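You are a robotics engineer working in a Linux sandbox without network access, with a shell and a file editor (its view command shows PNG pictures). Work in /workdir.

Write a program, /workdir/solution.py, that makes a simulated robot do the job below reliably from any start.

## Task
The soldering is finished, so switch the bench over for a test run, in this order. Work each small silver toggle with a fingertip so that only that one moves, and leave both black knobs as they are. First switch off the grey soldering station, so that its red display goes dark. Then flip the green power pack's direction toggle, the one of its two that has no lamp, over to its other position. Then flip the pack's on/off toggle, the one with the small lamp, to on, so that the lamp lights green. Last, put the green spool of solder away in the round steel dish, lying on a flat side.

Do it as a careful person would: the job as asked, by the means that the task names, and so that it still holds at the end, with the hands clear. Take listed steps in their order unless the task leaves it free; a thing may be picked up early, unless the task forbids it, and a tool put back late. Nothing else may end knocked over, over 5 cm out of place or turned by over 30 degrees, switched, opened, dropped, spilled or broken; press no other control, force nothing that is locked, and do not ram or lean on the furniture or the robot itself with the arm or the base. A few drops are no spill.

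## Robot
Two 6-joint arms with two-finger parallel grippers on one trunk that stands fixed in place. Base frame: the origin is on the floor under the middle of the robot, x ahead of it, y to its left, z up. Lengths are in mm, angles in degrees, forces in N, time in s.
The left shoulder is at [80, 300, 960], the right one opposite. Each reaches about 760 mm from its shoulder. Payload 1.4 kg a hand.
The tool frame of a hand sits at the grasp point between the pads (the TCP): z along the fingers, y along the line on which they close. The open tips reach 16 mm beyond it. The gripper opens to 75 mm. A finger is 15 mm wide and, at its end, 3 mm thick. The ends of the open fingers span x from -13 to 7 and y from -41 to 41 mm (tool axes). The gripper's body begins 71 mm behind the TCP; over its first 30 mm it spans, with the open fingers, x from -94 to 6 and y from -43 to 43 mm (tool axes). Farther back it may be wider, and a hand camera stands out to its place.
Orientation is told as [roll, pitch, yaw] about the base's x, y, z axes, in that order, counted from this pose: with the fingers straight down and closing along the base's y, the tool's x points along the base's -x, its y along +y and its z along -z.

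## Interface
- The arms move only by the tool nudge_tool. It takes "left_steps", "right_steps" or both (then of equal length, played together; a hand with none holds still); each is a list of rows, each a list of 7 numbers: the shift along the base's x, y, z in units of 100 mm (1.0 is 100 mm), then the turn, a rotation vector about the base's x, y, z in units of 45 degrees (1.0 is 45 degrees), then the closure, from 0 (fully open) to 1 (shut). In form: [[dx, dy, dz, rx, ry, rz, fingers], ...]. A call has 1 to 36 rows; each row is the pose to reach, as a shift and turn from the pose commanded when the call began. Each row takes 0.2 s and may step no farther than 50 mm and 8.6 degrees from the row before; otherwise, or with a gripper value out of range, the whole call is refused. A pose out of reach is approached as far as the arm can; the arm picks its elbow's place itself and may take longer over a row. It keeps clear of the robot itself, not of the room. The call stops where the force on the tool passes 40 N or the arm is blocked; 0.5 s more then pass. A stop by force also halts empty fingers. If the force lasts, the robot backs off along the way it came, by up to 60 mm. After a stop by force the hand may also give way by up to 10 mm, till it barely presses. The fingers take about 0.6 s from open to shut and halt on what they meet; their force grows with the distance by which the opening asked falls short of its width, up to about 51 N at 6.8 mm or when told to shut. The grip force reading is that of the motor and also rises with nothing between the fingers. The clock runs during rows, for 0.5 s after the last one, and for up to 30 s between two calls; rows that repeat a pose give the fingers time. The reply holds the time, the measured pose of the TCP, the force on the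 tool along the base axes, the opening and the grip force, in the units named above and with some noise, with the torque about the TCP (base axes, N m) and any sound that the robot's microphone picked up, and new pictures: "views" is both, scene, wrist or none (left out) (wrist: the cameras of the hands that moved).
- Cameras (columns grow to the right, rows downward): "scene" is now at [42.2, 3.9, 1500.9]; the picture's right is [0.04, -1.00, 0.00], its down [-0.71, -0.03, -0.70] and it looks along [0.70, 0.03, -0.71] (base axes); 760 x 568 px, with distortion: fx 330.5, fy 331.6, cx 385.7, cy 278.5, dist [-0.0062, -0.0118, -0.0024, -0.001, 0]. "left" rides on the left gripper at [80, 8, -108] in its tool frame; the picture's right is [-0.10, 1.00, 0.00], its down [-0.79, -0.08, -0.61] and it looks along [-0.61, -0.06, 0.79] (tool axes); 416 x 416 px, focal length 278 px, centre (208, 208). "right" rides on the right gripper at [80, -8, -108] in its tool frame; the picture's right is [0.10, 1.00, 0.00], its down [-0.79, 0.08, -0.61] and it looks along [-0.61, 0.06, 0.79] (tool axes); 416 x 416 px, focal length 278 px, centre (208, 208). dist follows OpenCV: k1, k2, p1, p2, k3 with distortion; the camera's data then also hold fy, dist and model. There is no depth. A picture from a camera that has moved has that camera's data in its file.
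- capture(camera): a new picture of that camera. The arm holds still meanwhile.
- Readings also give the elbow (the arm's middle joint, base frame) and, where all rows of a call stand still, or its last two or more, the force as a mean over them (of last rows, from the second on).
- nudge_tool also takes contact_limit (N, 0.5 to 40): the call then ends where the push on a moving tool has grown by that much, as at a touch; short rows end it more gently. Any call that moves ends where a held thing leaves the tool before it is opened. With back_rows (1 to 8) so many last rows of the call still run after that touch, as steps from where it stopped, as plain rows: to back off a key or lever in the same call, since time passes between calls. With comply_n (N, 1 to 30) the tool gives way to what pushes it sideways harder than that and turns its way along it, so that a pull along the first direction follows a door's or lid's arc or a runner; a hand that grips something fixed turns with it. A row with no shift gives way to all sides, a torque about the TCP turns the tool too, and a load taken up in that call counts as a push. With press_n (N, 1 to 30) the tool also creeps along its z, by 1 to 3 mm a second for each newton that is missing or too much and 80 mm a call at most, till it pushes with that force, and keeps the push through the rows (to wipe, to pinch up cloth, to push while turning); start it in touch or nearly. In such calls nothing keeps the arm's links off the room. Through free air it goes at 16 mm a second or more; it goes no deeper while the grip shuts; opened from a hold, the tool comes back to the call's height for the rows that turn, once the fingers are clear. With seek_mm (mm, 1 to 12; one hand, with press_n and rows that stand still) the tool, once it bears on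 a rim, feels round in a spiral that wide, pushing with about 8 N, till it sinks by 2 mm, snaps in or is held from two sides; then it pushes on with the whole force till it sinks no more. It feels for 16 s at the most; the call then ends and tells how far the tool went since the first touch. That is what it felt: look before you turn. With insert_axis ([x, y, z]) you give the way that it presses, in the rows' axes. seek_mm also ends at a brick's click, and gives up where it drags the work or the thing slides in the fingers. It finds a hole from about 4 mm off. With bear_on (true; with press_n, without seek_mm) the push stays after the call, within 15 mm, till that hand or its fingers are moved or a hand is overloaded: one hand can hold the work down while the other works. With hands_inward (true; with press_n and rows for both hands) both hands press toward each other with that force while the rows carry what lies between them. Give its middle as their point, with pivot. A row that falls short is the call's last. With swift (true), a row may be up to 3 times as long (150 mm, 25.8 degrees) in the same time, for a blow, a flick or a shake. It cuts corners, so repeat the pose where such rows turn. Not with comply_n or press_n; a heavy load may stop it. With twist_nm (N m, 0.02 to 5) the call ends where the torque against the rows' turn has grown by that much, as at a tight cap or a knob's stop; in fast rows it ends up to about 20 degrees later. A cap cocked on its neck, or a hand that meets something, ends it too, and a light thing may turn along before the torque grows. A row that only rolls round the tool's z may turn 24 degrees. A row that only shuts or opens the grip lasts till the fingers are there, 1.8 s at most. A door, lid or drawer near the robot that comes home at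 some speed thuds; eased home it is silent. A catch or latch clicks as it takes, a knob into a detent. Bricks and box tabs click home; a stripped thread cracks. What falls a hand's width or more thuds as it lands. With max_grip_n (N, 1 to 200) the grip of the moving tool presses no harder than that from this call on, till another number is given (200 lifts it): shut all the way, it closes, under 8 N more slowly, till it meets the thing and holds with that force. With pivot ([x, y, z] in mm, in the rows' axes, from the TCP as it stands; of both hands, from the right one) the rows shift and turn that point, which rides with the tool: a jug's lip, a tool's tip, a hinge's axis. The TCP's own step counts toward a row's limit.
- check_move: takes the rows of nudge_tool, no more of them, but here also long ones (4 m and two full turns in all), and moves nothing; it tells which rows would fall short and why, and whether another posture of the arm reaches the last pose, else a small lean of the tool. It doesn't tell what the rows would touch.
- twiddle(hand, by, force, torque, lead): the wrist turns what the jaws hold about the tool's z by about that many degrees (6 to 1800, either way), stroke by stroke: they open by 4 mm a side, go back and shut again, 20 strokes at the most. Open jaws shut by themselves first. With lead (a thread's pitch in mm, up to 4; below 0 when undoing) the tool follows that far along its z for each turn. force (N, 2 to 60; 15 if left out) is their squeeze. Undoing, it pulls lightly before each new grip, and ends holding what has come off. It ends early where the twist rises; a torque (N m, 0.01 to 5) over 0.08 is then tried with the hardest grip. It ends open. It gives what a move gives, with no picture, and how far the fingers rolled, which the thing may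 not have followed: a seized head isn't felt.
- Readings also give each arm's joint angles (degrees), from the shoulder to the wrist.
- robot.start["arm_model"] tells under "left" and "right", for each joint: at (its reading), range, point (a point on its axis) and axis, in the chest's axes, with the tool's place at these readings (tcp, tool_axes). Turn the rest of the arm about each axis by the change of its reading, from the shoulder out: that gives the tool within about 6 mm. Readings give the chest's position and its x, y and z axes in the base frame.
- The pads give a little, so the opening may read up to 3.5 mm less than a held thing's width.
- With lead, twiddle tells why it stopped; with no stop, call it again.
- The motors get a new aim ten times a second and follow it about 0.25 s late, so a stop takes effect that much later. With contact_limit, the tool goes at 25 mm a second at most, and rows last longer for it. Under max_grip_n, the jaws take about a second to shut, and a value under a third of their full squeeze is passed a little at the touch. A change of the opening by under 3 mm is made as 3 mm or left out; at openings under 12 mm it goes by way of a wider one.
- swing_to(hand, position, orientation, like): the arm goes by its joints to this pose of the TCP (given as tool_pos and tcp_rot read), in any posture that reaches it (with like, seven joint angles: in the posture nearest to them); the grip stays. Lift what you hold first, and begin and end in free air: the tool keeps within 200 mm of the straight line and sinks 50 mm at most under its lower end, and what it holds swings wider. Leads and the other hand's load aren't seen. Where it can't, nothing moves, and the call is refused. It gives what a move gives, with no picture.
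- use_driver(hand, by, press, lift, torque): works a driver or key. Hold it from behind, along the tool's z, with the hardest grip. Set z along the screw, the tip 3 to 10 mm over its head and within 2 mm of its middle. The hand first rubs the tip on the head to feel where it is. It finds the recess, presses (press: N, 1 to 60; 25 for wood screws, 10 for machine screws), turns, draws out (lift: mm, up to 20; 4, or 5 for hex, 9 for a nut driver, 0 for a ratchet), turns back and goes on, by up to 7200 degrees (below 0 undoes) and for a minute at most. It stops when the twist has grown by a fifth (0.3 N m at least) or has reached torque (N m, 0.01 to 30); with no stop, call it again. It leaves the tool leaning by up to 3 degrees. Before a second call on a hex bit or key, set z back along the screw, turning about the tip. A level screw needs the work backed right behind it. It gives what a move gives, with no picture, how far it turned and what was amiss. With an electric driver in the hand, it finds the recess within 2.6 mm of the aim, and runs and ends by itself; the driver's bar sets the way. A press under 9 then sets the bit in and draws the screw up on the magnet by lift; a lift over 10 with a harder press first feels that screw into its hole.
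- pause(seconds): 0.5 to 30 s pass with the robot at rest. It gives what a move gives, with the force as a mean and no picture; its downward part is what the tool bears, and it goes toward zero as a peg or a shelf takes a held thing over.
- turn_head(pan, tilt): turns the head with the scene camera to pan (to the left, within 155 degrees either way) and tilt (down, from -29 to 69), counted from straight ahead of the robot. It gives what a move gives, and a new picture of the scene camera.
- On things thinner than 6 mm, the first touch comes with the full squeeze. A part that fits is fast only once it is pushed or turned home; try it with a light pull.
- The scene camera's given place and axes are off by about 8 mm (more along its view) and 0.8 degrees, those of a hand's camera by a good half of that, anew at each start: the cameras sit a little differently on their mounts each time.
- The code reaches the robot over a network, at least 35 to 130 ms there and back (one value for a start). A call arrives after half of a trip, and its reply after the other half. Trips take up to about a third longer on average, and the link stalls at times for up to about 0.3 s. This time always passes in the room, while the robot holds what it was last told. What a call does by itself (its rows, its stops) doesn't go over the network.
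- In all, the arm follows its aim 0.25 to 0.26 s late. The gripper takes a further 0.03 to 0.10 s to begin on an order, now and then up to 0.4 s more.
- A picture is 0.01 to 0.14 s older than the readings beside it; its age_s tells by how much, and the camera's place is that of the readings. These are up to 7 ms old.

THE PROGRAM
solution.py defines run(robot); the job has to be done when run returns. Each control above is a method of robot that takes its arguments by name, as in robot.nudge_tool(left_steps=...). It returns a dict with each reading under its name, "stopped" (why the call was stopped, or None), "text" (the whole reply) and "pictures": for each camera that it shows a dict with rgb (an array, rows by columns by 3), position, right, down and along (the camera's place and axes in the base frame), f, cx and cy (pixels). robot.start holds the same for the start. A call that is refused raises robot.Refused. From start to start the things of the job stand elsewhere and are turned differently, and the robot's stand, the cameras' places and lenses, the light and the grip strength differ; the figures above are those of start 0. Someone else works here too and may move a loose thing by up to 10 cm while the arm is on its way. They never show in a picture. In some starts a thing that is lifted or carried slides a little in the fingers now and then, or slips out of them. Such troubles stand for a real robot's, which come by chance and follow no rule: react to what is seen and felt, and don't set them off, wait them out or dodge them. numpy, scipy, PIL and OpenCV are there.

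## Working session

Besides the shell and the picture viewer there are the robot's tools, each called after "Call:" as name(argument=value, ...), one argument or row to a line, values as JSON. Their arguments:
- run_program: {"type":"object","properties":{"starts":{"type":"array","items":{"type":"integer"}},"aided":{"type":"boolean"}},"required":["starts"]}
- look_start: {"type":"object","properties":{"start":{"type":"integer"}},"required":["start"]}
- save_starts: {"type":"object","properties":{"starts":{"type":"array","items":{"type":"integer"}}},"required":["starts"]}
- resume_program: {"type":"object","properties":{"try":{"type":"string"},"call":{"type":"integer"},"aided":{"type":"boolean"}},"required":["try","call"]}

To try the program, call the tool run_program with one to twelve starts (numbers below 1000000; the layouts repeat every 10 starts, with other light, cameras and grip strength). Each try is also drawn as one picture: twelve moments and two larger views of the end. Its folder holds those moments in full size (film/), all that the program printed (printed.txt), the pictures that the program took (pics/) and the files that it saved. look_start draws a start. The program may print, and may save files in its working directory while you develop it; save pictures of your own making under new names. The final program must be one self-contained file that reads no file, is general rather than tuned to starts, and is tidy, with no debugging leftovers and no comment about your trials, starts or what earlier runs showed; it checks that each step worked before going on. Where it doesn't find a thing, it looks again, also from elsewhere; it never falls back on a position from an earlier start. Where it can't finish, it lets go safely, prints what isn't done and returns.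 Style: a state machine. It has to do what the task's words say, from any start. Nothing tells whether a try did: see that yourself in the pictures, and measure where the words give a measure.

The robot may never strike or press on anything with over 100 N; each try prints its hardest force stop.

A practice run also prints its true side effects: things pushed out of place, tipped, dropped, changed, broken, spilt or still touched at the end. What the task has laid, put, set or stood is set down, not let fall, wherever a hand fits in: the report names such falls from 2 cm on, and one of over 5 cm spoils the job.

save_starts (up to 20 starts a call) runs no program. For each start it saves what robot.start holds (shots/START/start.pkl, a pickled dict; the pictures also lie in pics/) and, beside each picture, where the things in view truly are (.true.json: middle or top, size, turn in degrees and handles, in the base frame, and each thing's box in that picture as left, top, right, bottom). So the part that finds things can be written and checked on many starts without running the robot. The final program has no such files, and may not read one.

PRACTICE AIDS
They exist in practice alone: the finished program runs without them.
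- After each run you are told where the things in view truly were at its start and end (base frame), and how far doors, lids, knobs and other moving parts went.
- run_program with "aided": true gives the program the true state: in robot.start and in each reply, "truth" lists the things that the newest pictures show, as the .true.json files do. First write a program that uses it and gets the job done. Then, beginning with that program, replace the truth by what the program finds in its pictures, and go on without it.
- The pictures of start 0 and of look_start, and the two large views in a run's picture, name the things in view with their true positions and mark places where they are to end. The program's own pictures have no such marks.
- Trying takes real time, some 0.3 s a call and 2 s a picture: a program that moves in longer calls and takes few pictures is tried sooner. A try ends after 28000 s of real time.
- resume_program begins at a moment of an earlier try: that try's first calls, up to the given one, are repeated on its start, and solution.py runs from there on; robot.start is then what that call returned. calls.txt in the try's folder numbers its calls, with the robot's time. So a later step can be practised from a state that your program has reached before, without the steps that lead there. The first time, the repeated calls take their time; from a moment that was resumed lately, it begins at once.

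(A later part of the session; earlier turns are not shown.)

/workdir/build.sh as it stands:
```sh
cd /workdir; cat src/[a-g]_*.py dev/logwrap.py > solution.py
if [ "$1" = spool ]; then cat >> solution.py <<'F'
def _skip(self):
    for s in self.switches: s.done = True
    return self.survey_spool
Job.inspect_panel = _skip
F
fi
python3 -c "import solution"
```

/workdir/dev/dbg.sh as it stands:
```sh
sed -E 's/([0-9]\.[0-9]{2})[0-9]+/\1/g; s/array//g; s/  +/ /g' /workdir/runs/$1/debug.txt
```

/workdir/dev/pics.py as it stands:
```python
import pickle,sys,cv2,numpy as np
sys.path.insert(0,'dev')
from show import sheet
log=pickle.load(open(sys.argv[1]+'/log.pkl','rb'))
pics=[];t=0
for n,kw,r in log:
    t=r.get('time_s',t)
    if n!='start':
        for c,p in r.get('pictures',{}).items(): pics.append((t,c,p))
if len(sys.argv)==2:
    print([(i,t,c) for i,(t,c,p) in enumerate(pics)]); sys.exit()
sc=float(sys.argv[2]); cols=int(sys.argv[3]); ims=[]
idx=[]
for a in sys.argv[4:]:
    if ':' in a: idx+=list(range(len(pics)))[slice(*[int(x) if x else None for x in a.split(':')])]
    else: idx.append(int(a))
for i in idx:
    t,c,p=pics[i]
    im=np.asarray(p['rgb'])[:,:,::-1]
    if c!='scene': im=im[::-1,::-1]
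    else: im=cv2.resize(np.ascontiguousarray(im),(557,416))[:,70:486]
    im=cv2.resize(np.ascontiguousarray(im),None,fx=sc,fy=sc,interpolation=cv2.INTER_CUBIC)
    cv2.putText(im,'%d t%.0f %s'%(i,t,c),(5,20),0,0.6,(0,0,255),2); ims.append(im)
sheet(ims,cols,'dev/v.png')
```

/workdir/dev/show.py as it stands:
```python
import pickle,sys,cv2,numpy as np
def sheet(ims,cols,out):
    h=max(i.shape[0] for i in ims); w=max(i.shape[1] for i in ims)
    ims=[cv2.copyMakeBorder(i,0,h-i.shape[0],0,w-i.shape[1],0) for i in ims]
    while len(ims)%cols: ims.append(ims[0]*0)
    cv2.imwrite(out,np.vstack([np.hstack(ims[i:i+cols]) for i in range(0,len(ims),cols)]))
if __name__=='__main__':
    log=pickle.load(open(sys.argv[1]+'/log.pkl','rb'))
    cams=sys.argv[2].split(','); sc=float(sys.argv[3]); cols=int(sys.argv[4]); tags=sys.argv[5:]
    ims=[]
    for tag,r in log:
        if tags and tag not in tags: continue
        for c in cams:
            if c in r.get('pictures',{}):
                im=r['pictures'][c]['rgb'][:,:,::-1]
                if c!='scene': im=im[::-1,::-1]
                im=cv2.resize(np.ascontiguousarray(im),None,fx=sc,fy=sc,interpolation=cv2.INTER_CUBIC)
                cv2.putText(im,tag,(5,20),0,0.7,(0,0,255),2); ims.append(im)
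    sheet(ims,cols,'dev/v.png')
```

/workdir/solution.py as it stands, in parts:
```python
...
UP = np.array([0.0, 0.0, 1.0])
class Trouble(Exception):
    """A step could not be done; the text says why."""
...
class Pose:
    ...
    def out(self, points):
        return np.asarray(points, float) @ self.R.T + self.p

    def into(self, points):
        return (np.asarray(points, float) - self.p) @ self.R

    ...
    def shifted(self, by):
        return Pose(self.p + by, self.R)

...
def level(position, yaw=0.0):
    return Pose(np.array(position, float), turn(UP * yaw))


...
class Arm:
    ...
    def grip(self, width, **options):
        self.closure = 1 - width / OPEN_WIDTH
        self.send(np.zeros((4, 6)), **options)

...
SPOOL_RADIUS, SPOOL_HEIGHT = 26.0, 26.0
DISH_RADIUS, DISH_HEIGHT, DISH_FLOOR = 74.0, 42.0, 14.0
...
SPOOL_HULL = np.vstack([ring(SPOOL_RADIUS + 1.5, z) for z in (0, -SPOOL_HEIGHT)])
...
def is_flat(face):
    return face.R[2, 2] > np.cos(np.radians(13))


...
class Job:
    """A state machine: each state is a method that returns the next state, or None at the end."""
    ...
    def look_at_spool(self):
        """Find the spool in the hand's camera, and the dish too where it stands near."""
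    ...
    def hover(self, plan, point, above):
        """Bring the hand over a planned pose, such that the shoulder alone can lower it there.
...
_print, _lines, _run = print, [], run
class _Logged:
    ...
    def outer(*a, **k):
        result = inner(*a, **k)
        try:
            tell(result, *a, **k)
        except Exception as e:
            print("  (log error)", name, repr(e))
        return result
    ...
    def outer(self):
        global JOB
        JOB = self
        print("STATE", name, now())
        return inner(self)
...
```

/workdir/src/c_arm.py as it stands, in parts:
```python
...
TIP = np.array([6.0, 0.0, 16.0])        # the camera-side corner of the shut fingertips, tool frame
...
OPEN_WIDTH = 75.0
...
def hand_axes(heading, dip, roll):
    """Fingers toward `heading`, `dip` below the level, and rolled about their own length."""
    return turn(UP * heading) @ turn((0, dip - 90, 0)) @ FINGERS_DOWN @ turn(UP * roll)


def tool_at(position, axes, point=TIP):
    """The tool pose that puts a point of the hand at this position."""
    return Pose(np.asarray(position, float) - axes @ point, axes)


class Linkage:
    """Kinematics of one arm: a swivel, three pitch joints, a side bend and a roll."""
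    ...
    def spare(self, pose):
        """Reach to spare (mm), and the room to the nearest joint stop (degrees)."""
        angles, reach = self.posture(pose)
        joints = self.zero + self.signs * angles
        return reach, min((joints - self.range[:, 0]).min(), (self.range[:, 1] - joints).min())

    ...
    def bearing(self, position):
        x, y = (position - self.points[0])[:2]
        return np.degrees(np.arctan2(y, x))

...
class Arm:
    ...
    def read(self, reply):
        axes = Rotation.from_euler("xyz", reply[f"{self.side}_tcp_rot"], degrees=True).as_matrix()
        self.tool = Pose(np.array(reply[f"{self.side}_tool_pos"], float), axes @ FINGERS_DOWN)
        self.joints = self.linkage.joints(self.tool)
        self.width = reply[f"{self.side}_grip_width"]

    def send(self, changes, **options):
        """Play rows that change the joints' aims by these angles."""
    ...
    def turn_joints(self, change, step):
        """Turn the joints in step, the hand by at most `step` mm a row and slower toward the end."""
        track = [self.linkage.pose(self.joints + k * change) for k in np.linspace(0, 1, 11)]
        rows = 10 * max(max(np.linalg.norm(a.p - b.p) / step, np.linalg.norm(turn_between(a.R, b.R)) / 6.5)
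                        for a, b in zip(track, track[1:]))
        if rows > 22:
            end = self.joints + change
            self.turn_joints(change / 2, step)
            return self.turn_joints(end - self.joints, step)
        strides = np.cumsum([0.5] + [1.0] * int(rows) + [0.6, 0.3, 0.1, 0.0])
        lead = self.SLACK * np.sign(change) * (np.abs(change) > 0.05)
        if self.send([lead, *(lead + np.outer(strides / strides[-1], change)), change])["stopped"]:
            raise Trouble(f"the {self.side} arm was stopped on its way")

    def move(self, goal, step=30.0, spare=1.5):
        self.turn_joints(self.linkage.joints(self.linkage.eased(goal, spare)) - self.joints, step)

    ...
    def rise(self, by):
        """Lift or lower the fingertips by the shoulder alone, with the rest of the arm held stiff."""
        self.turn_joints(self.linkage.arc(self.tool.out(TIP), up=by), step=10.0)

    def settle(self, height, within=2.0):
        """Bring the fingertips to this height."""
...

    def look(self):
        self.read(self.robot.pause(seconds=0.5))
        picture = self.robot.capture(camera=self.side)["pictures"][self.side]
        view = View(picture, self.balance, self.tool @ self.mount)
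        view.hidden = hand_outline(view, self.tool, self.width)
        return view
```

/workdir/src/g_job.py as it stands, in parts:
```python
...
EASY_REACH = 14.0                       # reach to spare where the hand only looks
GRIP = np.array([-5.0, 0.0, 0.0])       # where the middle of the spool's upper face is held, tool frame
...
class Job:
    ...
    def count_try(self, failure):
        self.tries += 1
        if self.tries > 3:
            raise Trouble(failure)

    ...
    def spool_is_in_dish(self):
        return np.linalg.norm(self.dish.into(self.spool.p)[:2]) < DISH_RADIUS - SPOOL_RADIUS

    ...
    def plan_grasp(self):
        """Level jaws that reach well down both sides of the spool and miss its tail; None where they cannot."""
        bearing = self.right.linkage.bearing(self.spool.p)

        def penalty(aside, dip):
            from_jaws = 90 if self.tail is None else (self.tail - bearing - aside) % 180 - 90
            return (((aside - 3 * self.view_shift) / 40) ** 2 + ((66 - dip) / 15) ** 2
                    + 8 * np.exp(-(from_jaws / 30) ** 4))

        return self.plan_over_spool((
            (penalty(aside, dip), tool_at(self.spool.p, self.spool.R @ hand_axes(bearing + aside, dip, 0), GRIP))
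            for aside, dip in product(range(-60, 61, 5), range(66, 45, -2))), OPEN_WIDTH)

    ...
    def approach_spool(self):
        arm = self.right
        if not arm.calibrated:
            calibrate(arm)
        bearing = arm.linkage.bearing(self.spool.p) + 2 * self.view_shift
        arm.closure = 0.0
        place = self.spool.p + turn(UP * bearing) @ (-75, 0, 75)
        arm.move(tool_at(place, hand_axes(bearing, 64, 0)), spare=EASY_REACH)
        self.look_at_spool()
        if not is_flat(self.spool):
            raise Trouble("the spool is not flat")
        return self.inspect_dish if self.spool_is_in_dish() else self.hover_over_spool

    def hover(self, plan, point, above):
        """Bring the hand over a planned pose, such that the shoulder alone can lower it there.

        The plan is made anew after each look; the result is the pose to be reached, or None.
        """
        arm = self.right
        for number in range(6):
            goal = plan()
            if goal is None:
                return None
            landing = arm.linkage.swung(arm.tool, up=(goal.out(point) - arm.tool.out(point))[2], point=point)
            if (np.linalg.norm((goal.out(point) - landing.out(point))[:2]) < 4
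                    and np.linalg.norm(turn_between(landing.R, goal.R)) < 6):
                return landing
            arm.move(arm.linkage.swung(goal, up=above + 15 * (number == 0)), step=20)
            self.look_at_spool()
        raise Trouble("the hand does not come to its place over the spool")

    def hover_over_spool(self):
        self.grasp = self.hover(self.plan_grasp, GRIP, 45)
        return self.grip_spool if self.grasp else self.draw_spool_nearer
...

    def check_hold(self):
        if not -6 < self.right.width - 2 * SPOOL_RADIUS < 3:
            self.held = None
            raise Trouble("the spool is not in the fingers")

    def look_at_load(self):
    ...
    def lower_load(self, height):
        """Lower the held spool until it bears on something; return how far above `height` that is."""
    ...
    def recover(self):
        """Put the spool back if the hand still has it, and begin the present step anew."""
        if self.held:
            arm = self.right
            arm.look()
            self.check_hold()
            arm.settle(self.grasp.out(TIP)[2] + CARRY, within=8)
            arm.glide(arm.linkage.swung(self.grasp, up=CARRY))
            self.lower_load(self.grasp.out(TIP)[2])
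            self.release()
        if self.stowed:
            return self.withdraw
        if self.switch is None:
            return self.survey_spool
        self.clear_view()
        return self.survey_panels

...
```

Call:
run_program(
  starts=[1000,1002,1005,1006,1008,1009],
)

```text
start 1000: the program ran to its end; ended at 92 s after 52 calls; force stops 0; side effects: none; picture: runs/021_start1000/film.png
truly, at the start (base frame, mm): spool of solder middle [669.0, -273.0, 866.0], turned -41.0 degrees; parts dish top [554.0, -100.0, 864.0], turned 177.0 degrees; power pack cord middle [538.0, 348.0, 863.0]; steel parts dish middle [554.0, -100.0, 871.0], turned 177.0 degrees; red feeder wire middle [546.0, 53.0, 854.0]; soldering station cord middle [690.0, 353.0, 862.0]; soldering station plug middle [630.0, 498.0, 960.0], turned 0.0 degrees; black feeder wire middle [568.0, 46.0, 854.0]; power pack middle [640.0, 110.0, 876.0], turned 0.0 degrees; throttle knob middle [670.0, 108.0, 911.0], turned to 0.0 degrees (shut 0.0, open 270.0); steel gluing weight middle [700.0, -100.0, 860.0], turned 0.0 degrees; medium track section middle [780.0, -165.0, 851.0], turned 0.0 degrees; brown box van middle [700.0, -19.0, 869.0], turned 0.0 degrees
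truly, at the end (base frame, mm): spool of solder middle [555.0, -110.0, 880.0], turned -62.0 degrees; parts dish top [554.0, -100.0, 864.0], turned 177.0 degrees; power pack cord middle [538.0, 348.0, 863.0]; power pack plug middle [520.0, 498.0, 960.0], turned 0.0 degrees; steel parts dish middle [554.0, -100.0, 871.0], turned 177.0 degrees; red feeder wire middle [546.0, 53.0, 854.0]; soldering station cord middle [690.0, 353.0, 862.0]; power pack middle [640.0, 110.0, 876.0], turned 0.0 degrees; black feeder wire middle [568.0, 46.0, 854.0]; throttle knob middle [670.0, 108.0, 911.0], turned to 0.0 degrees (shut 0.0, open 270.0); steel gluing weight middle [700.0, -100.0, 860.0], turned 0.0 degrees; brown box van middle [700.0, -19.0, 869.0], turned 0.0 degrees; medium track section middle [780.0, -165.0, 851.0], turned 0.0 degrees
truly, parts that move: throttle knob turns from 0 (shut) to 270 (open) degrees: 0 at the start, 0 to 0 on the way, 0 at the end; soldering station switch turns from 0 (shut) to 40 (open) degrees: 40 at the start, 40 to 40 on the way, 40 at the end; temperature knob turns from 0 (shut) to 270 (open) degrees: 0 at the start, 0 to 0 on the way, 0 at the end; direction switch turns from 0 (shut) to 40 (open) degrees: -0 at the start, -0 to -0 on the way, -0 at the end; power pack switch turns from 0 (shut) to 40 (open) degrees: -0 at the start, -0 to -0 on the way, -0 at the end

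start 1002: the program ran to its end; ended at 158 s after 93 calls; force stops 0; side effects: none; picture: runs/021_start1002/film.png
truly, at the start (base frame, mm): spool of solder middle [740.0, -391.0, 866.0], turned 128.0 degrees; parts dish top [553.0, -203.0, 864.0], turned -169.0 degrees; power pack cord middle [538.0, 298.0, 863.0]; steel parts dish middle [553.0, -203.0, 871.0], turned -169.0 degrees; soldering station plug middle [630.0, 448.0, 960.0], turned 0.0 degrees; soldering station cord middle [690.0, 303.0, 862.0]; red feeder wire middle [546.0, 3.0, 854.0]; steel gluing weight middle [700.0, -150.0, 860.0], turned 0.0 degrees; power pack middle [640.0, 60.0, 876.0], turned 0.0 degrees; black feeder wire middle [568.0, -4.0, 854.0]; throttle knob middle [670.0, 58.0, 911.0], turned to 0.0 degrees (shut 0.0, open 270.0); brown box van middle [700.0, -69.0, 869.0], turned 0.0 degrees; medium track section middle [780.0, -215.0, 851.0], turned 0.0 degrees
truly, at the end (base frame, mm): spool of solder middle [541.0, -199.0, 880.0], turned -175.0 degrees; parts dish top [553.0, -203.0, 864.0], turned -170.0 degrees; power pack cord middle [538.0, 298.0, 863.0]; steel parts dish middle [553.0, -203.0, 871.0], turned -170.0 degrees; soldering station cord middle [690.0, 303.0, 862.0]; power pack middle [640.0, 60.0, 876.0], turned 0.0 degrees; red feeder wire middle [546.0, 3.0, 854.0]; steel gluing weight middle [700.0, -150.0, 860.0], turned 0.0 degrees; black feeder wire middle [568.0, -4.0, 854.0]; throttle knob middle [670.0, 58.0, 911.0], turned to 0.0 degrees (shut 0.0, open 270.0); brown box van middle [700.0, -69.0, 869.0], turned 0.0 degrees; medium track section middle [780.0, -215.0, 851.0], turned 0.0 degrees
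truly, parts that move: throttle knob turns from 0 (shut) to 270 (open) degrees: 0 at the start, 0 to 0 on the way, 0 at the end; soldering station switch turns from 0 (shut) to 40 (open) degrees: 40 at the start, 40 to 40 on the way, 40 at the end; temperature knob turns from 0 (shut) to 270 (open) degrees: 0 at the start, 0 to 0 on the way, 0 at the end
! stopped stopped in row 13 (right hand): the held thing left the tool; the commanded pose is now th
Setback in grip_spool: the right arm was stopped on its way
Setback in recover: the spool is not in the fingers

start 1005: the program ran to its end; ended at 87 s after 50 calls; force stops 0; side effects: none; picture: runs/021_start1005/film.png
truly, at the start (base frame, mm): power pack switch middle [580.0, 92.0, 914.0], turned to -0.0 degrees (shut 0.0, open 40.0); spool of solder middle [606.0, -316.0, 866.0], turned -42.0 degrees; parts dish top [524.0, -107.0, 864.0], turned -20.0 degrees; power pack cord middle [538.0, 348.0, 863.0]; steel parts dish middle [524.0, -107.0, 871.0], turned -20.0 degrees; red feeder wire middle [546.0, 53.0, 854.0]; soldering station cord middle [690.0, 353.0, 862.0]; black feeder wire middle [568.0, 46.0, 854.0]; power pack middle [640.0, 110.0, 876.0], turned 0.0 degrees; throttle knob middle [670.0, 108.0, 911.0], turned to 0.0 degrees (shut 0.0, open 270.0); steel gluing weight middle [700.0, -100.0, 860.0], turned 0.0 degrees; medium track section middle [780.0, -165.0, 851.0], turned 0.0 degrees; brown box van middle [700.0, -19.0, 869.0], turned 0.0 degrees
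truly, at the end (base frame, mm): soldering station switch middle [797.0, 111.0, 932.0], turned to 40.0 degrees (shut 0.0, open 40.0); power pack switch middle [580.0, 92.0, 914.0], turned to -0.0 degrees (shut 0.0, open 40.0); spool of solder middle [535.0, -101.0, 880.0], turned 26.0 degrees; parts dish top [524.0, -107.0, 864.0], turned -20.0 degrees; power pack cord middle [538.0, 348.0, 863.0]; power pack plug middle [520.0, 498.0, 960.0], turned 0.0 degrees; steel parts dish middle [524.0, -107.0, 871.0], turned -20.0 degrees; red feeder wire middle [546.0, 53.0, 854.0]; soldering station cord middle [690.0, 353.0, 862.0]; power pack middle [640.0, 110.0, 876.0], turned 0.0 degrees; black feeder wire middle [568.0, 46.0, 854.0]; throttle knob middle [670.0, 108.0, 911.0], turned to 0.0 degrees (shut 0.0, open 270.0); steel gluing weight middle [700.0, -100.0, 860.0], turned 0.0 degrees; brown box van middle [700.0, -19.0, 869.0], turned 0.0 degrees; medium track section middle [780.0, -165.0, 851.0], turned 0.0 degrees
truly, parts that move: power pack switch turns from 0 (shut) to 40 (open) degrees: -0 at the start, -0 to -0 on the way, -0 at the end; throttle knob turns from 0 (shut) to 270 (open) degrees: 0 at the start, 0 to 0 on the way, 0 at the end; soldering station switch turns from 0 (shut) to 40 (open) degrees: 40 at the start, 40 to 40 on the way, 40 at the end; direction switch turns from 0 (shut) to 40 (open) degrees: -0 at the start, -0 to -0 on the way, -0 at the end

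start 1006: the program ran to its end; ended at 168 s after 95 calls; force stops 0; side effects: none; picture: runs/021_start1006/film.png
truly, at the start (base frame, mm): direction switch middle [611.0, 42.0, 914.0], turned to -0.0 degrees (shut 0.0, open 40.0); power pack switch middle [580.0, 42.0, 914.0], turned to -0.0 degrees (shut 0.0, open 40.0); spool of solder middle [694.0, -347.0, 866.0], turned -37.0 degrees; parts dish top [538.0, -155.0, 864.0], turned -176.0 degrees; power pack cord middle [538.0, 298.0, 863.0]; power pack plug middle [520.0, 448.0, 960.0], turned 0.0 degrees; steel parts dish middle [538.0, -155.0, 871.0], turned -176.0 degrees; soldering station cord middle [690.0, 303.0, 862.0]; red feeder wire middle [546.0, 3.0, 854.0]; power pack middle [640.0, 60.0, 876.0], turned 0.0 degrees; steel gluing weight middle [700.0, -150.0, 860.0], turned 0.0 degrees; black feeder wire middle [568.0, -4.0, 854.0]; throttle knob middle [670.0, 58.0, 911.0], turned to 0.0 degrees (shut 0.0, open 270.0); brown box van middle [700.0, -69.0, 869.0], turned 0.0 degrees; medium track section middle [780.0, -215.0, 851.0], turned 0.0 degrees
truly, at the end (base frame, mm): soldering station switch middle [797.0, 61.0, 932.0], turned to 40.0 degrees (shut 0.0, open 40.0); direction switch middle [611.0, 42.0, 914.0], turned to -0.0 degrees (shut 0.0, open 40.0); power pack switch middle [580.0, 42.0, 914.0], turned to -0.0 degrees (shut 0.0, open 40.0); spool of solder middle [549.0, -152.0, 880.0], turned 23.0 degrees; parts dish top [538.0, -155.0, 864.0], turned -176.0 degrees; power pack cord middle [538.0, 298.0, 863.0]; steel parts dish middle [538.0, -155.0, 871.0], turned -176.0 degrees; soldering station cord middle [690.0, 303.0, 862.0]; power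 pack middle [640.0, 60.0, 876.0], turned 0.0 degrees; red feeder wire middle [546.0, 3.0, 854.0]; steel gluing weight middle [700.0, -150.0, 860.0], turned 0.0 degrees; throttle knob middle [670.0, 58.0, 911.0], turned to 0.0 degrees (shut 0.0, open 270.0); black feeder wire middle [568.0, -4.0, 854.0]; brown box van middle [700.0, -69.0, 869.0], turned 0.0 degrees; medium track section middle [780.0, -215.0, 851.0], turned 0.0 degrees
truly, parts that move: direction switch turns from 0 (shut) to 40 (open) degrees: -0 at the start, -0 to -0 on the way, -0 at the end; power pack switch turns from 0 (shut) to 40 (open) degrees: -0 at the start, -0 to -0 on the way, -0 at the end; throttle knob turns from 0 (shut) to 270 (open) degrees: 0 at the start, 0 to 0 on the way, 0 at the end; soldering station switch turns from 0 (shut) to 40 (open) degrees: 40 at the start, 40 to 40 on the way, 40 at the end; temperature knob turns from 0 (shut) to 270 (open) degrees: 0 at the start, 0 to 0 on the way, 0 at the end
Setback in carry_spool: the hand's camera does not find the dish

start 1008: the program ran to its end; ended at 85 s after 49 calls; force stops 0; side effects: none; picture: runs/021_start1008/film.png
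truly, at the start (base frame, mm): soldering station switch middle [797.0, 161.0, 932.0], turned to 40.0 degrees (shut 0.0, open 40.0); direction switch middle [611.0, 142.0, 914.0], turned to -0.0 degrees (shut 0.0, open 40.0); power pack switch middle [580.0, 142.0, 914.0], turned to -0.0 degrees (shut 0.0, open 40.0); spool of solder middle [590.0, -290.0, 866.0], turned 121.0 degrees; parts dish top [518.0, -57.0, 864.0], turned -91.0 degrees; power pack cord middle [538.0, 398.0, 863.0]; red feeder wire middle [546.0, 103.0, 854.0]; black feeder wire middle [568.0, 96.0, 854.0]; steel parts dish middle [518.0, -57.0, 871.0], turned -91.0 degrees; power pack middle [640.0, 160.0, 876.0], turned 0.0 degrees; throttle knob middle [670.0, 158.0, 911.0], turned to 0.0 degrees (shut 0.0, open 270.0); soldering station cord middle [690.0, 403.0, 862.0]; soldering station plug middle [630.0, 548.0, 960.0], turned 0.0 degrees; steel gluing weight middle [700.0, -50.0, 860.0], turned 0.0 degrees; brown box van middle [700.0, 31.0, 869.0], turned 0.0 degrees; medium track section middle [780.0, -115.0, 851.0], turned 0.0 degrees
truly, at the end (base frame, mm): direction switch middle [611.0, 142.0, 914.0], turned to -0.0 degrees (shut 0.0, open 40.0); power pack switch middle [580.0, 142.0, 914.0], turned to -0.0 degrees (shut 0.0, open 40.0); spool of solder middle [509.0, -46.0, 880.0], turned 109.0 degrees; parts dish top [518.0, -57.0, 864.0], turned -91.0 degrees; power pack cord middle [538.0, 398.0, 863.0]; power pack plug middle [520.0, 548.0, 960.0], turned 0.0 degrees; red feeder wire middle [546.0, 103.0, 854.0]; black feeder wire middle [568.0, 96.0, 854.0]; steel parts dish middle [518.0, -57.0, 871.0], turned -91.0 degrees; power pack middle [640.0, 160.0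, 876.0], turned 0.0 degrees; throttle knob middle [670.0, 158.0, 911.0], turned to 0.0 degrees (shut 0.0, open 270.0); soldering station plug middle [630.0, 548.0, 960.0], turned 0.0 degrees; soldering station cord middle [690.0, 403.0, 862.0]; steel gluing weight middle [700.0, -50.0, 860.0], turned 0.0 degrees; brown box van middle [700.0, 31.0, 869.0], turned 0.0 degrees
truly, parts that move: soldering station switch turns from 0 (shut) to 40 (open) degrees: 40 at the start, 40 to 40 on the way, 40 at the end; direction switch turns from 0 (shut) to 40 (open) degrees: -0 at the start, -0 to -0 on the way, -0 at the end; power pack switch turns from 0 (shut) to 40 (open) degrees: -0 at the start, -0 to -0 on the way, -0 at the end; throttle knob turns from 0 (shut) to 270 (open) degrees: 0 at the start, 0 to 0 on the way, 0 at the end

start 1009: the program ran to its end; ended at 86 s after 51 calls; force stops 0; side effects: none; picture: runs/021_start1009/film.png
truly, at the start (base frame, mm): direction switch middle [611.0, 92.0, 914.0], turned to -0.0 degrees (shut 0.0, open 40.0); spool of solder middle [583.0, -325.0, 866.0], turned -144.0 degrees; parts dish top [547.0, -130.0, 864.0], turned 71.0 degrees; power pack cord middle [538.0, 348.0, 863.0]; steel parts dish middle [547.0, -130.0, 871.0], turned 71.0 degrees; power pack plug middle [520.0, 498.0, 960.0], turned 0.0 degrees; red feeder wire middle [546.0, 53.0, 854.0]; soldering station cord middle [690.0, 353.0, 862.0]; black feeder wire middle [568.0, 46.0, 854.0]; power pack middle [640.0, 110.0, 876.0], turned 0.0 degrees; throttle knob middle [670.0, 108.0, 911.0], turned to 0.0 degrees (shut 0.0, open 270.0); steel gluing weight middle [700.0, -100.0, 860.0], turned 0.0 degrees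; medium track section middle [780.0, -165.0, 851.0], turned 0.0 degrees; brown box van middle [700.0, -19.0, 869.0], turned 0.0 degrees
truly, at the end (base frame, mm): soldering station switch middle [797.0, 111.0, 932.0], turned to 40.0 degrees (shut 0.0, open 40.0); direction switch middle [611.0, 92.0, 914.0], turned to -0.0 degrees (shut 0.0, open 40.0); spool of solder middle [541.0, -135.0, 880.0], turned -115.0 degrees; parts dish top [547.0, -130.0, 864.0], turned 71.0 degrees; power pack cord middle [538.0, 348.0, 863.0]; power pack plug middle [520.0, 498.0, 960.0], turned 0.0 degrees; steel parts dish middle [547.0, -130.0, 871.0], turned 71.0 degrees; red feeder wire middle [546.0, 53.0, 854.0]; soldering station cord middle [690.0, 353.0, 862.0]; power pack middle [640.0, 110.0, 876.0], turned 0.0 degrees; black feeder wire middle [568.0, 46.0, 854.0]; throttle knob middle [670.0, 108.0, 911.0], turned to 0.0 degrees (shut 0.0, open 270.0); steel gluing weight middle [700.0, -100.0, 860.0], turned 0.0 degrees; brown box van middle [700.0, -19.0, 869.0], turned 0.0 degrees; medium track section middle [780.0, -165.0, 851.0], turned 0.0 degrees
truly, parts that move: direction switch turns from 0 (shut) to 40 (open) degrees: -0 at the start, -0 to -0 on the way, -0 at the end; throttle knob turns from 0 (shut) to 270 (open) degrees: 0 at the start, 0 to 0 on the way, 0 at the end; soldering station switch turns from 0 (shut) to 40 (open) degrees: 40 at the start, 40 to 40 on the way, 40 at the end; power pack switch turns from 0 (shut) to 40 (open) degrees: -0 at the start, -0 to -0 on the way, -0 at the end
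```

```bash
cd /workdir && sh dev/dbg.sh 021_start1002 | sed -n '18,62p' | cut -c1-150; echo; sh dev/dbg.sh 021_start1006 | sed -n '8,62p' | cut -c1-150;  grep -h "track.* 7[45]\.[0-9]$" runs/021_*/debug.txt
```

```text
 choose (([ 747.5, -407.7, 878.4]), ([37.6, 17.6, 39.9, -5.6])) at [ 747.3 -403. 916.2]
 pic 8 spool (([ 753.3, -403.2, 868.5]), ([3. , 1.3, 0.8]))
 tail 93.27
 choose (([ 748. , -409. , 878.4]), ([35.6, 22.9, 39.5, -5.7])) at [ 750. -408.9 904.2]
 push {'up': -45} [ 770.4 -405. 869.2] [-6.2, 0.9, 3.8] 
 push {'up': 35} [ 655.1 -384.8 870.9] [4.3, -0.8, -0.3] 
STATE approach_spool 61.6
 pic 9 spool (([ 647.2, -378.4, 867.6]), ([ 2.2, 0.8, -0.7]))
 tail 94.82
STATE hover_over_spool 67.0
 choose (([ 643.7, -376. , 865. ]), ([ 57.8, 13.6, 38.1, -31.1])) at [ 580.7 -378.4 963.5]
 pic 10 spool (([ 651.5, -380.2, 867.3]), ([ 2.1, 0.7, -1. ]))
 tail 94.56
 choose (([ 648. , -377.8, 864.6]), ([ 57.7, 9.7, 34. , -31.6])) at [ 650. -375.6 929.3]
 pic 11 spool (([ 652.7, -382.4, 867.5]), ([2.1, 0.7, 0.4]))
 tail 95.91
 choose (([ 649.2, -380. , 864.8]), ([ 57.7, 9. , 33.2, -30.3])) at [ 654.6 -378.8 908.8]
STATE grip_spool 74.3
 pic 12 track [-2.7 -2.8 1.4] 75.0
 grip 0 49.6
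 pic 13 track [ 1.3 0.2 -0.6] 49.6
! stopped stopped in row 13 (right hand): the held thing left the tool; the commanded pose is now th
Setback in grip_spool: the right arm was stopped on its way
STATE recover 86.3
Setback in recover: the spool is not in the fingers
STATE recover 87.4
STATE survey_spool 87.4
STATE withdraw 87.4
 pic 15 dish (([ 551.7, -201.5, 897.3]), ([-0.2, -0.3, 0. ]))
 spots [([565.9, 83.7, 881.3]), ([ 619.1, -412.9, 881.3])]
STATE approach_spool 100.6
 pic 16 spool (([ 629.4, -414.9, 868.4]), ([ 2.4, 0.7, -0.3]))
 tail 116.43
STATE hover_over_spool 105.5
 choose (([ 625.2, -413.6, 866. ]), ([ 61.3, 17.3, 39.6, -12.9])) at [ 542.9 -430.6 969.9]
 pic 17 spool (([ 633.8, -416.9, 868.1]), ([ 2.6, 0.9, -1.1]))
 tail 116.55
 choose (([ 629.7, -415.5, 865.6]), ([ 59.5, 20.3, 42.9, -13.9])) at [ 633. -414.3 928.1]
 pic 18 spool (([ 634.5, -418.2, 867.7]), ([ 2.5, 0.8, -2.5]))
 tail 117.24
 choose (([ 630.4, -416.7, 865.2]), ([ 59.5, 19.8, 42.8, -15.4])) at [ 635. -416. 911.2]
STATE grip_spool 112.9
 pic 19 track [-3.2 -3.6 0.7] 74.8
 grip 0 49.8
 pic 20 track [ 1.5 0.6 -0.2] 49.8

STATE approach_spool 19.3
 mount [ 85.3 -5.7 -111.2]
 pic 5 spool (([ 691. , -344. , 869.7]), ([-1.5, -0.4, 1.5]))
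 tail -83.91
STATE hover_over_spool 34.8
 choose (([ 688. , -342.2, 866.2]), ([ 44.9, 14.7, 39.2, -33.6])) at [ 595.5 -322.9 982.7]
 pic 6 spool (([ 693.9, -337.8, 873.9]), ([-0.7, -0.7, -1. ]))
 tail -81.47
 choose (([ 691. , -335.8, 870.4]), ([ 45. , 9.2, 33.5, -34.6])) at [ 692.6 -343.4 922. ]
 pic 7 spool (([ 693.9, -338.3, 873.8]), ([-0.8, -0.8, 1.8]))
 tail -80.63
 choose (([ 690.9, -336.4, 870.3]), ([ 44.9, 13.3, 37.8, -31.8])) at [ 696.7 -335.9 916.9]
STATE grip_spool 42.3
 pic 8 track [ 1.9 -0. 2.1] 75.1
 grip 0 50.0
 pic 9 track [0.8 1.4 3.2] 50.0
STATE carry_spool 57.4
 choose (([ 526.2, -152.2, 883.6]), ([ 42.5, 172.1, 64.8, 24.4])) at [ 693.9 -337.4 928.5]
 pic 10 track [2. 3.6 2. ] 50.0
 pic 10 dish None
Setback in carry_spool: the hand's camera does not find the dish
STATE recover 67.0
 push {'up': -6} [ 698.6 -340.5 856.3] [-2.8, 0.0, -1.3] 
 push {'up': -10} [ 698.9 -340.6 854.8] [-5.8, 1.2, -0.1] 
 push {'up': 12} [ 701.2 -340.6 855.7] [11.2, 0.9, 0.3] 
 grip 66.0 65.9
STATE survey_spool 85.1
STATE withdraw 85.1
 pic 12 dish (([ 531.4, -149.9, 903.1]), ([-0.3, 0. , 0. ]))
 spots [([ 679.1, -325.8, 887.1]), ([553.4, 86.1, 887.1])]
STATE approach_spool 100.0
 pic 13 spool (([ 697.7, -341.6, 872.6]), ([-1.6, -0.7, 1.7]))
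 tail None
STATE hover_over_spool 105.7
 choose (([ 694.2, -340.6, 869.2]), ([ 46.8, 15. , 39.4, -18.5])) at [ 609. -293. 977.2]
 pic 14 spool (([ 700.2, -336.9, 873.6]), ([-0.5, -0.3, 0.5]))
 tail -73.87
 choose (([ 697. , -335.2, 870.1]), ([ 45.4, 9.4, 33.7, -28.1])) at [ 699.8 -338.5 924.8]
 pic 15 spool (([ 700.6, -336. , 873.9]), ([-0.8, -0.7, -1.2]))
 tail -71.62
 choose (([ 697.4, -334.5, 870.3]), ([ 45. , 13.6, 38.1, -24.9])) at [ 700.6 -337.9 915.3]
STATE grip_spool 113.3
 pic 16 track [-2.4 3.1 -0.7] 74.7
 grip 0 49.6
 pic 17 track [-1.9 3.5 3.8] 49.6
STATE carry_spool 132.3
 choose (([ 525.4, -155.3, 884.7]), ([ 38.2, 191.7, 59.1, 14.7])) at [ 698.7 -336.6 927.7]
 pic 18 track [-1.4 3.5 3.9] 49.6
 pic 18 dish (([ 545. , -151.3, 890.6]), ([-0.4, -0.7, -2. ]))
 choose (([ 539.1, -156.6, 886. ]), ([ 38. , 180.3, 62.4, 14.6])) at [ 530.3 -153.4 933.1]
 pic 19 track [-1.5 3.5 3.9] 49.6
 pic 19 dish (([ 544.2, -151.8, 891.4]), ([-0.1, -0.6, -2. ]))
 choose (([ 538.3, -157. , 886.7]), ([ 38. , 181. , 62.2, 14.8])) at [ 541.3 -153.8 932. ]
STATE set_down 145.2
 push {'up': -6} [ 546.2 -152.3 876.9] [-4.1, -1.2, 0.1] 
  pic 7 track [0.1 4.7 1.8] 75.0
  pic 12 track [-2.7 -2.8  1.4] 75.0
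  pic 19 track [-3.2 -3.6  0.7] 74.8
  pic 6 track [-1.  -4.4  3.9] 75.0
  pic 8 track [ 1.9 -0.   2.1] 75.1
  pic 16 track [-2.4  3.1 -0.7] 74.7
  pic 7 track [-5.2  2.1  3. ] 74.9
  pic 7 track [ 1.8 -0.8  0.1] 74.9
```

```bash
cd /workdir && python3 dev/pics.py runs/021_start1006 1.2 3 9 10 18; cp dev/v.png dev/v1.png; python3 dev/pics.py runs/021_start1002 1.2 3 13 14 20; python3 -c "
import cv2,numpy as np
a=cv2.imread('dev/v1.png');b=cv2.imread('dev/v.png');cv2.imwrite('dev/v.png',np.vstack([a,b]))"
```

```text
(no output)
```

View /workdir/dev/v.png

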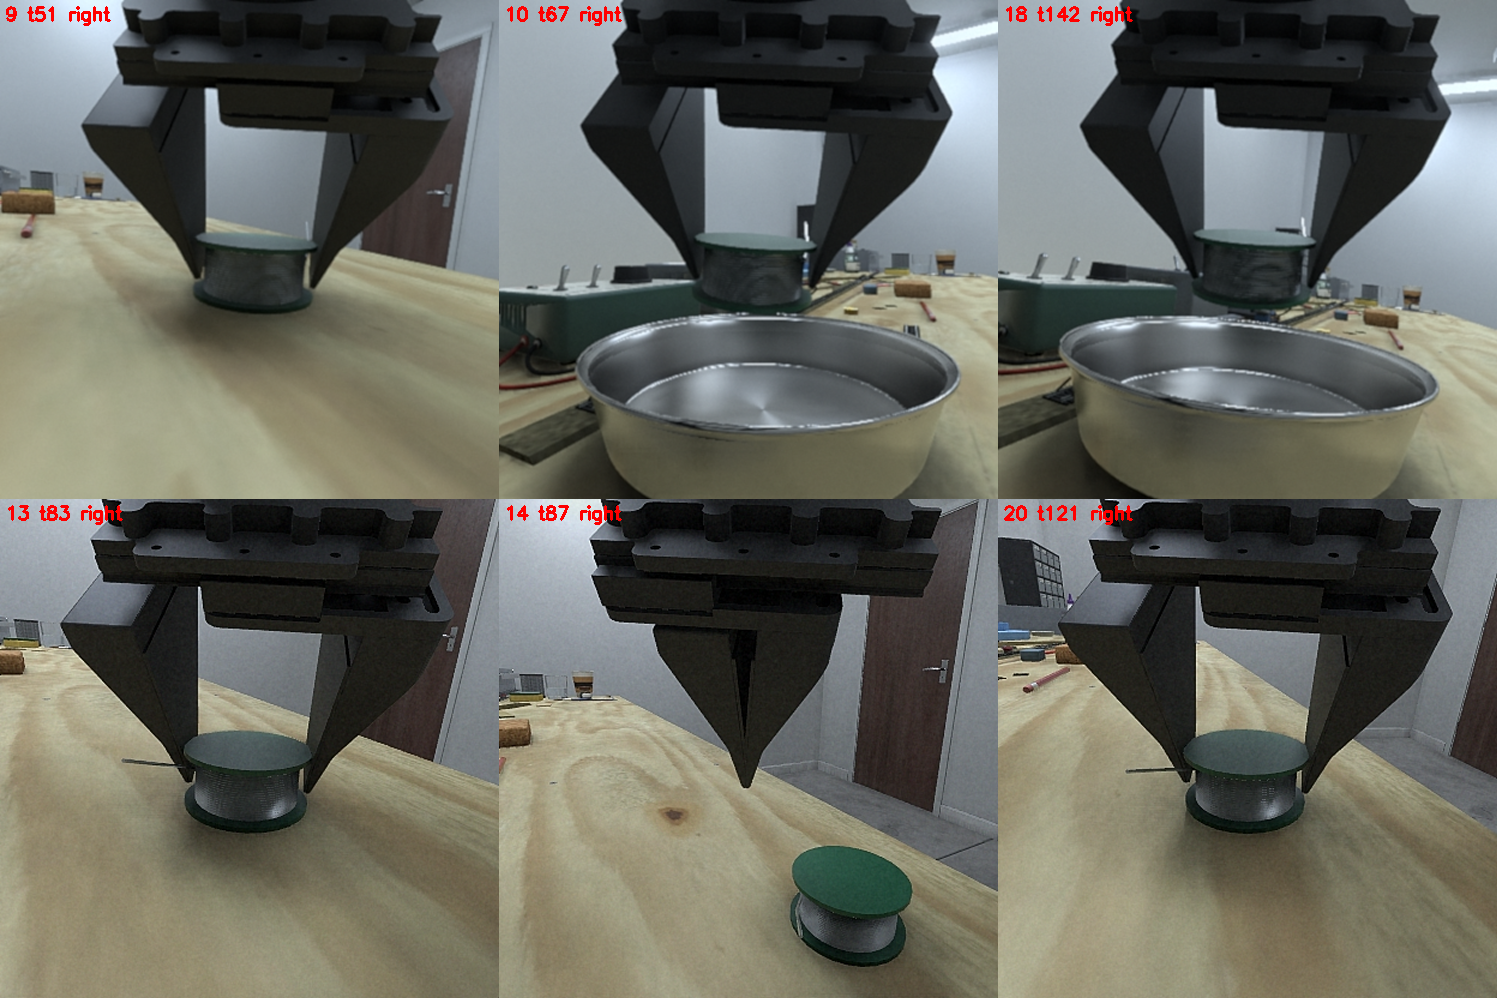

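```bash
cd /workdir && cat > dev/sub.py <<'E'
def sub(path,*pairs):
    s=open(path).read()
    for a,b in pairs:
        assert s.count(a)==1,(path,a,s.count(a))
        s=s.replace(a,b)
    open(path,'w').write(s)
E
python3 - <<'E'
import sys; sys.path.insert(0,'dev')
from sub import sub
sub('src/c_arm.py',
('''        if self.send([lead, *(lead + np.outer(strides / strides[-1], change)), change])["stopped"]:
            raise Trouble(f"the {self.side} arm was stopped on its way")
''','''        stopped = self.send([lead, *(lead + np.outer(strides / strides[-1], change)), change])["stopped"]
        if stopped:
            raise Trouble(stopped)
'''),
('''    def look(self):
        self.read(self.robot.pause(seconds=0.5))
''','''    def wait(self):
        self.read(self.robot.pause(seconds=0.5))

    def look(self):
        self.wait()
'''))
sub('src/g_job.py',
('''            for aside, dip in product(range(-60, 61, 5), range(66, 45, -2))), OPEN_WIDTH)''',
'''            for aside, dip in product(range(-60, 61, 5), range(66, flattest - 1, -2))), OPEN_WIDTH)'''),
('''        bearing = self.right.linkage.bearing(self.spool.p)

        def penalty''','''        bearing = self.right.linkage.bearing(self.spool.p)
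        flattest = 52 if self.tries < 2 else 46         # a flat hand's camera gets a poor view of the dish

        def penalty'''),
('''        if not is_flat(self.spool):
            raise Trouble("the spool is not flat")
        return self.inspect_dish if self.spool_is_in_dish() else self.hover_over_spool
''','''        if not is_flat(self.spool):
            return self.tip_spool_over
        return self.inspect_dish if self.spool_is_in_dish() else self.hover_over_spool

    def tip_spool_over(self):
        """Push over a spool that stands on its rims: toward the middle of the dish, or else toward where it lay."""
        arm, hull = self.right, self.spool.out(SPOOL_HULL)
        self.count_try("the spool does not come to lie flat")
        middle, way = hull.mean(0), self.spool.R[:, 2] * (1, 1, 0)
        inside = np.linalg.norm(self.dish.into(middle)[:2]) < DISH_RADIUS
        toward = (self.dish if inside else self.grasp or arm.home).p - middle
        way *= np.copysign(1 / np.linalg.norm(way), way @ toward)
        start = middle + way * (((hull - middle) @ way).min() - 20) + UP * (np.ptp(hull[:, 2]) / 2 - 16)
        arm.closure = 1.0
        finger = TIP - (7, 0, 0)
        arm.move(tool_at(start + UP * 50, hand_axes(arm.linkage.bearing(middle), 75, 0), finger), spare=EASY_REACH)
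        arm.settle(start[2] + 35, within=6)
        arm.move(tool_at(start + UP * 35, arm.tool.R, finger), step=10.0)
        arm.settle(start[2], within=3)
        arm.move(arm.tool.shifted(way * 46), step=8.0)
        arm.rise(70)
        self.spool = level(middle + way * SPOOL_RADIUS)
        return self.approach_spool
'''),
('''    def check_hold(self):
        if not -6 < self.right.width - 2 * SPOOL_RADIUS < 3:
            self.held = None
            raise Trouble("the spool is not in the fingers")
''','''    def has_spool(self):
        if not -6 < self.right.width - 2 * SPOOL_RADIUS < 3:
            self.held = None
        return self.held is not None

    def check_hold(self):
        if not self.has_spool():
            raise Trouble("the spool is not in the fingers")
'''),
('''        if self.held:
            arm = self.right
            arm.look()
            self.check_hold()
            arm.settle''','''        arm = self.right
        arm.wait()
        if self.has_spool():
            arm.settle'''),
('''        if self.held:
            self.lower_load(self.grasp.out(TIP)[2])''','''        if self.has_spool():
            self.lower_load(self.grasp.out(TIP)[2])'''))
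E
sh build.sh spool; python3 - <<'E'
import pickle,numpy as np
from solution import *
import solution as S
st=pickle.load(open('runs/021_start1005/log.pkl','rb'))[0][2]
lk=Linkage(st,'right'); S._print(lk.range)
for x in (460,500,540,580):
  for dip in (110,120,130,140):
    S._print(x,dip,np.array(lk.spare(tool_at((x,-320,880),hand_axes(0,dip,0),GRIP))))
E
```

```text
[[-148.  173.]
 [ -88.  118.]
 [   2.  175.]
 [ -88.   88.]
 [   2.  178.]
 [-118.  118.]]
460 110 [ -0.1 -23.1]
460 120 [-28.9 -29.7]
460 130 [-53.8 -36.2]
460 140 [-74.8 -42.5]
500 110 [-38.9 -22. ]
500 120 [-68.1 -28.9]
500 130 [-93.4 -35.7]
500 140 [-114.7  -42.3]
540 110 [-77.8 -21.1]
540 120 [-107.4  -28.2]
540 130 [-133.1  -35.2]
540 140 [-154.6  -42. ]
580 110 [-116.8  -20.3]
580 120 [-146.8  -27.6]
580 130 [-172.8  -34.8]
580 140 [-194.5  -41.8]
```

```bash
cd /workdir && cat > dev/rims.py <<'E'

def _skip(self):
    for s in self.switches: s.done = True
    return self.survey_spool
Job.inspect_panel = _skip
_hover = Job.hover_over_spool
def _stand(self):
    """practice only: stand the spool on its rims first"""
    Job.hover_over_spool = _hover
    arm = self.right
    bearing = arm.linkage.bearing(self.spool.p)
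    aside = -85 if self.spool.p[1] < -310 or self.spool.p[0] < 575 else 85
    def plan():
        return tool_at(self.spool.p, hand_axes(bearing + aside, 52, 0), GRIP)
    arm.move(plan().shifted(UP * 60)); self.look_at_spool()
    self.grasp = self.hover(plan, GRIP, 45)
    arm.settle(self.grasp.out(TIP)[2], within=3)
    arm.grip(0); arm.rise(60)
    yaw = {606: 0, 590: -35, 583: 40, 563: 25}.get(min((606, 590, 583, 563), key=lambda x: abs(x - self.seen0[0])))
    p = self.spool.p * (1, 1, 1) + (-40, 0, 0)
    arm.move(tool_at(p + UP * 50, hand_axes(bearing + aside, 90, 0), GRIP))
    arm.move(tool_at(p + UP * 40, hand_axes(bearing + aside + yaw, 132, 0), GRIP))
    self.lower_load(arm.tool.out(TIP)[2] - 35)
    arm.grip(75); arm.rise(90)
    return self.survey_spool
Job.hover_over_spool = _stand
_app = Job.approach_spool
def _approach(self):
    r = _app(self)
    self.seen0 = self.spool.p
    return r
_approach.__name__ = "approach_spool"
Job.approach_spool = _approach
E
cat src/[a-g]_*.py dev/logwrap.py dev/rims.py > solution.py; python3 -c "import solution"
```

```text
(no output)
```

Call:
run_program(
  starts=[1005,1009],
)

```text
start 1005: the program ran to its end; ended at 152 s after 84 calls; force stops 1, the hardest at 40 N; side effects: none; picture: runs/022_start1005/film.png
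truly, at the start (base frame, mm): power pack switch middle [580.0, 92.0, 914.0], turned to -0.0 degrees (shut 0.0, open 40.0); spool of solder middle [606.0, -316.0, 866.0], turned -42.0 degrees; parts dish top [524.0, -107.0, 864.0], turned -20.0 degrees; power pack cord middle [538.0, 348.0, 863.0]; steel parts dish middle [524.0, -107.0, 871.0], turned -20.0 degrees; red feeder wire middle [546.0, 53.0, 854.0]; soldering station cord middle [690.0, 353.0, 862.0]; black feeder wire middle [568.0, 46.0, 854.0]; power pack middle [640.0, 110.0, 876.0], turned 0.0 degrees; throttle knob middle [670.0, 108.0, 911.0], turned to 0.0 degrees (shut 0.0, open 270.0); steel gluing weight middle [700.0, -100.0, 860.0], turned 0.0 degrees; medium track section middle [780.0, -165.0, 851.0], turned 0.0 degrees; brown box van middle [700.0, -19.0, 869.0], turned 0.0 degrees
truly, at the end (base frame, mm): soldering station switch middle [797.0, 111.0, 932.0], turned to 40.0 degrees (shut 0.0, open 40.0); direction switch middle [611.0, 92.0, 914.0], turned to -0.0 degrees (shut 0.0, open 40.0); power pack switch middle [580.0, 92.0, 914.0], turned to -0.0 degrees (shut 0.0, open 40.0); spool of solder middle [531.0, -109.0, 880.0], turned 28.0 degrees; parts dish top [524.0, -107.0, 864.0], turned -20.0 degrees; power pack cord middle [538.0, 348.0, 863.0]; power pack plug middle [520.0, 498.0, 960.0], turned 0.0 degrees; steel parts dish middle [524.0, -107.0, 871.0], turned -20.0 degrees; red feeder wire middle [546.0, 53.0, 854.0]; soldering station cord middle [690.0, 353.0, 862.0]; power pack middle [640.0, 110.0, 876.0], turned 0.0 degrees; black feeder wire middle [568.0, 46.0, 854.0]; throttle knob middle [670.0, 108.0, 911.0], turned to 0.0 degrees (shut 0.0, open 270.0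); steel gluing weight middle [700.0, -100.0, 860.0], turned 0.0 degrees; brown box van middle [700.0, -19.0, 869.0], turned 0.0 degrees; medium track section middle [780.0, -165.0, 851.0], turned 0.0 degrees
truly, parts that move: power pack switch turns from 0 (shut) to 40 (open) degrees: -0 at the start, -0 to -0 on the way, -0 at the end; throttle knob turns from 0 (shut) to 270 (open) degrees: 0 at the start, 0 to 0 on the way, 0 at the end; soldering station switch turns from 0 (shut) to 40 (open) degrees: 40 at the start, 40 to 40 on the way, 40 at the end; direction switch turns from 0 (shut) to 40 (open) degrees: -0 at the start, -0 to -0 on the way, -0 at the end
Setback in _stand: the hand's camera does not find the spool
! stopped stopped in row 2 (right hand): the force on the tool passed its limit at 40 N (the reading
Setback in grip_spool: stopped in row 2 (right hand): the force on the tool passed its limit at 40 N (the readings are from after the stop); the commanded pose is now the measured one

start 1009: the program ran to its end; ended at 134 s after 84 calls; force stops 0; side effects: none; picture: runs/022_start1009/film.png
truly, at the start (base frame, mm): direction switch middle [611.0, 92.0, 914.0], turned to -0.0 degrees (shut 0.0, open 40.0); spool of solder middle [583.0, -325.0, 866.0], turned -144.0 degrees; parts dish top [547.0, -130.0, 864.0], turned 71.0 degrees; power pack cord middle [538.0, 348.0, 863.0]; steel parts dish middle [547.0, -130.0, 871.0], turned 71.0 degrees; power pack plug middle [520.0, 498.0, 960.0], turned 0.0 degrees; red feeder wire middle [546.0, 53.0, 854.0]; soldering station cord middle [690.0, 353.0, 862.0]; black feeder wire middle [568.0, 46.0, 854.0]; power pack middle [640.0, 110.0, 876.0], turned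 0.0 degrees; throttle knob middle [670.0, 108.0, 911.0], turned to 0.0 degrees (shut 0.0, open 270.0); steel gluing weight middle [700.0, -100.0, 860.0], turned 0.0 degrees; medium track section middle [780.0, -165.0, 851.0], turned 0.0 degrees; brown box van middle [700.0, -19.0, 869.0], turned 0.0 degrees
truly, at the end (base frame, mm): soldering station switch middle [797.0, 111.0, 932.0], turned to 40.0 degrees (shut 0.0, open 40.0); direction switch middle [611.0, 92.0, 914.0], turned to -0.0 degrees (shut 0.0, open 40.0); spool of solder middle [547.0, -138.0, 880.0], turned -85.0 degrees; parts dish top [547.0, -130.0, 864.0], turned 71.0 degrees; power pack cord middle [538.0, 348.0, 863.0]; power pack plug middle [520.0, 498.0, 960.0], turned 0.0 degrees; steel parts dish middle [547.0, -130.0, 871.0], turned 71.0 degrees; red feeder wire middle [546.0, 53.0, 854.0]; soldering station cord middle [690.0, 353.0, 862.0]; power pack middle [640.0, 110.0, 876.0], turned 0.0 degrees; black feeder wire middle [568.0, 46.0, 854.0]; throttle knob middle [670.0, 108.0, 911.0], turned to 0.0 degrees (shut 0.0, open 270.0); steel gluing weight middle [700.0, -100.0, 860.0], turned 0.0 degrees; brown box van middle [700.0, -19.0, 869.0], turned 0.0 degrees; medium track section middle [780.0, -165.0, 851.0], turned 0.0 degrees
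truly, parts that move: direction switch turns from 0 (shut) to 40 (open) degrees: -0 at the start, -0 to -0 on the way, -0 at the end; throttle knob turns from 0 (shut) to 270 (open) degrees: 0 at the start, 0 to 0 on the way, 0 at the end; soldering station switch turns from 0 (shut) to 40 (open) degrees: 40 at the start, 40 to 40 on the way, 40 at the end; power pack switch turns from 0 (shut) to 40 (open) degrees: -0 at the start, -0 to -0 on the way, -0 at the end
Setback in _stand: the hand does not come to its place over the spool
```

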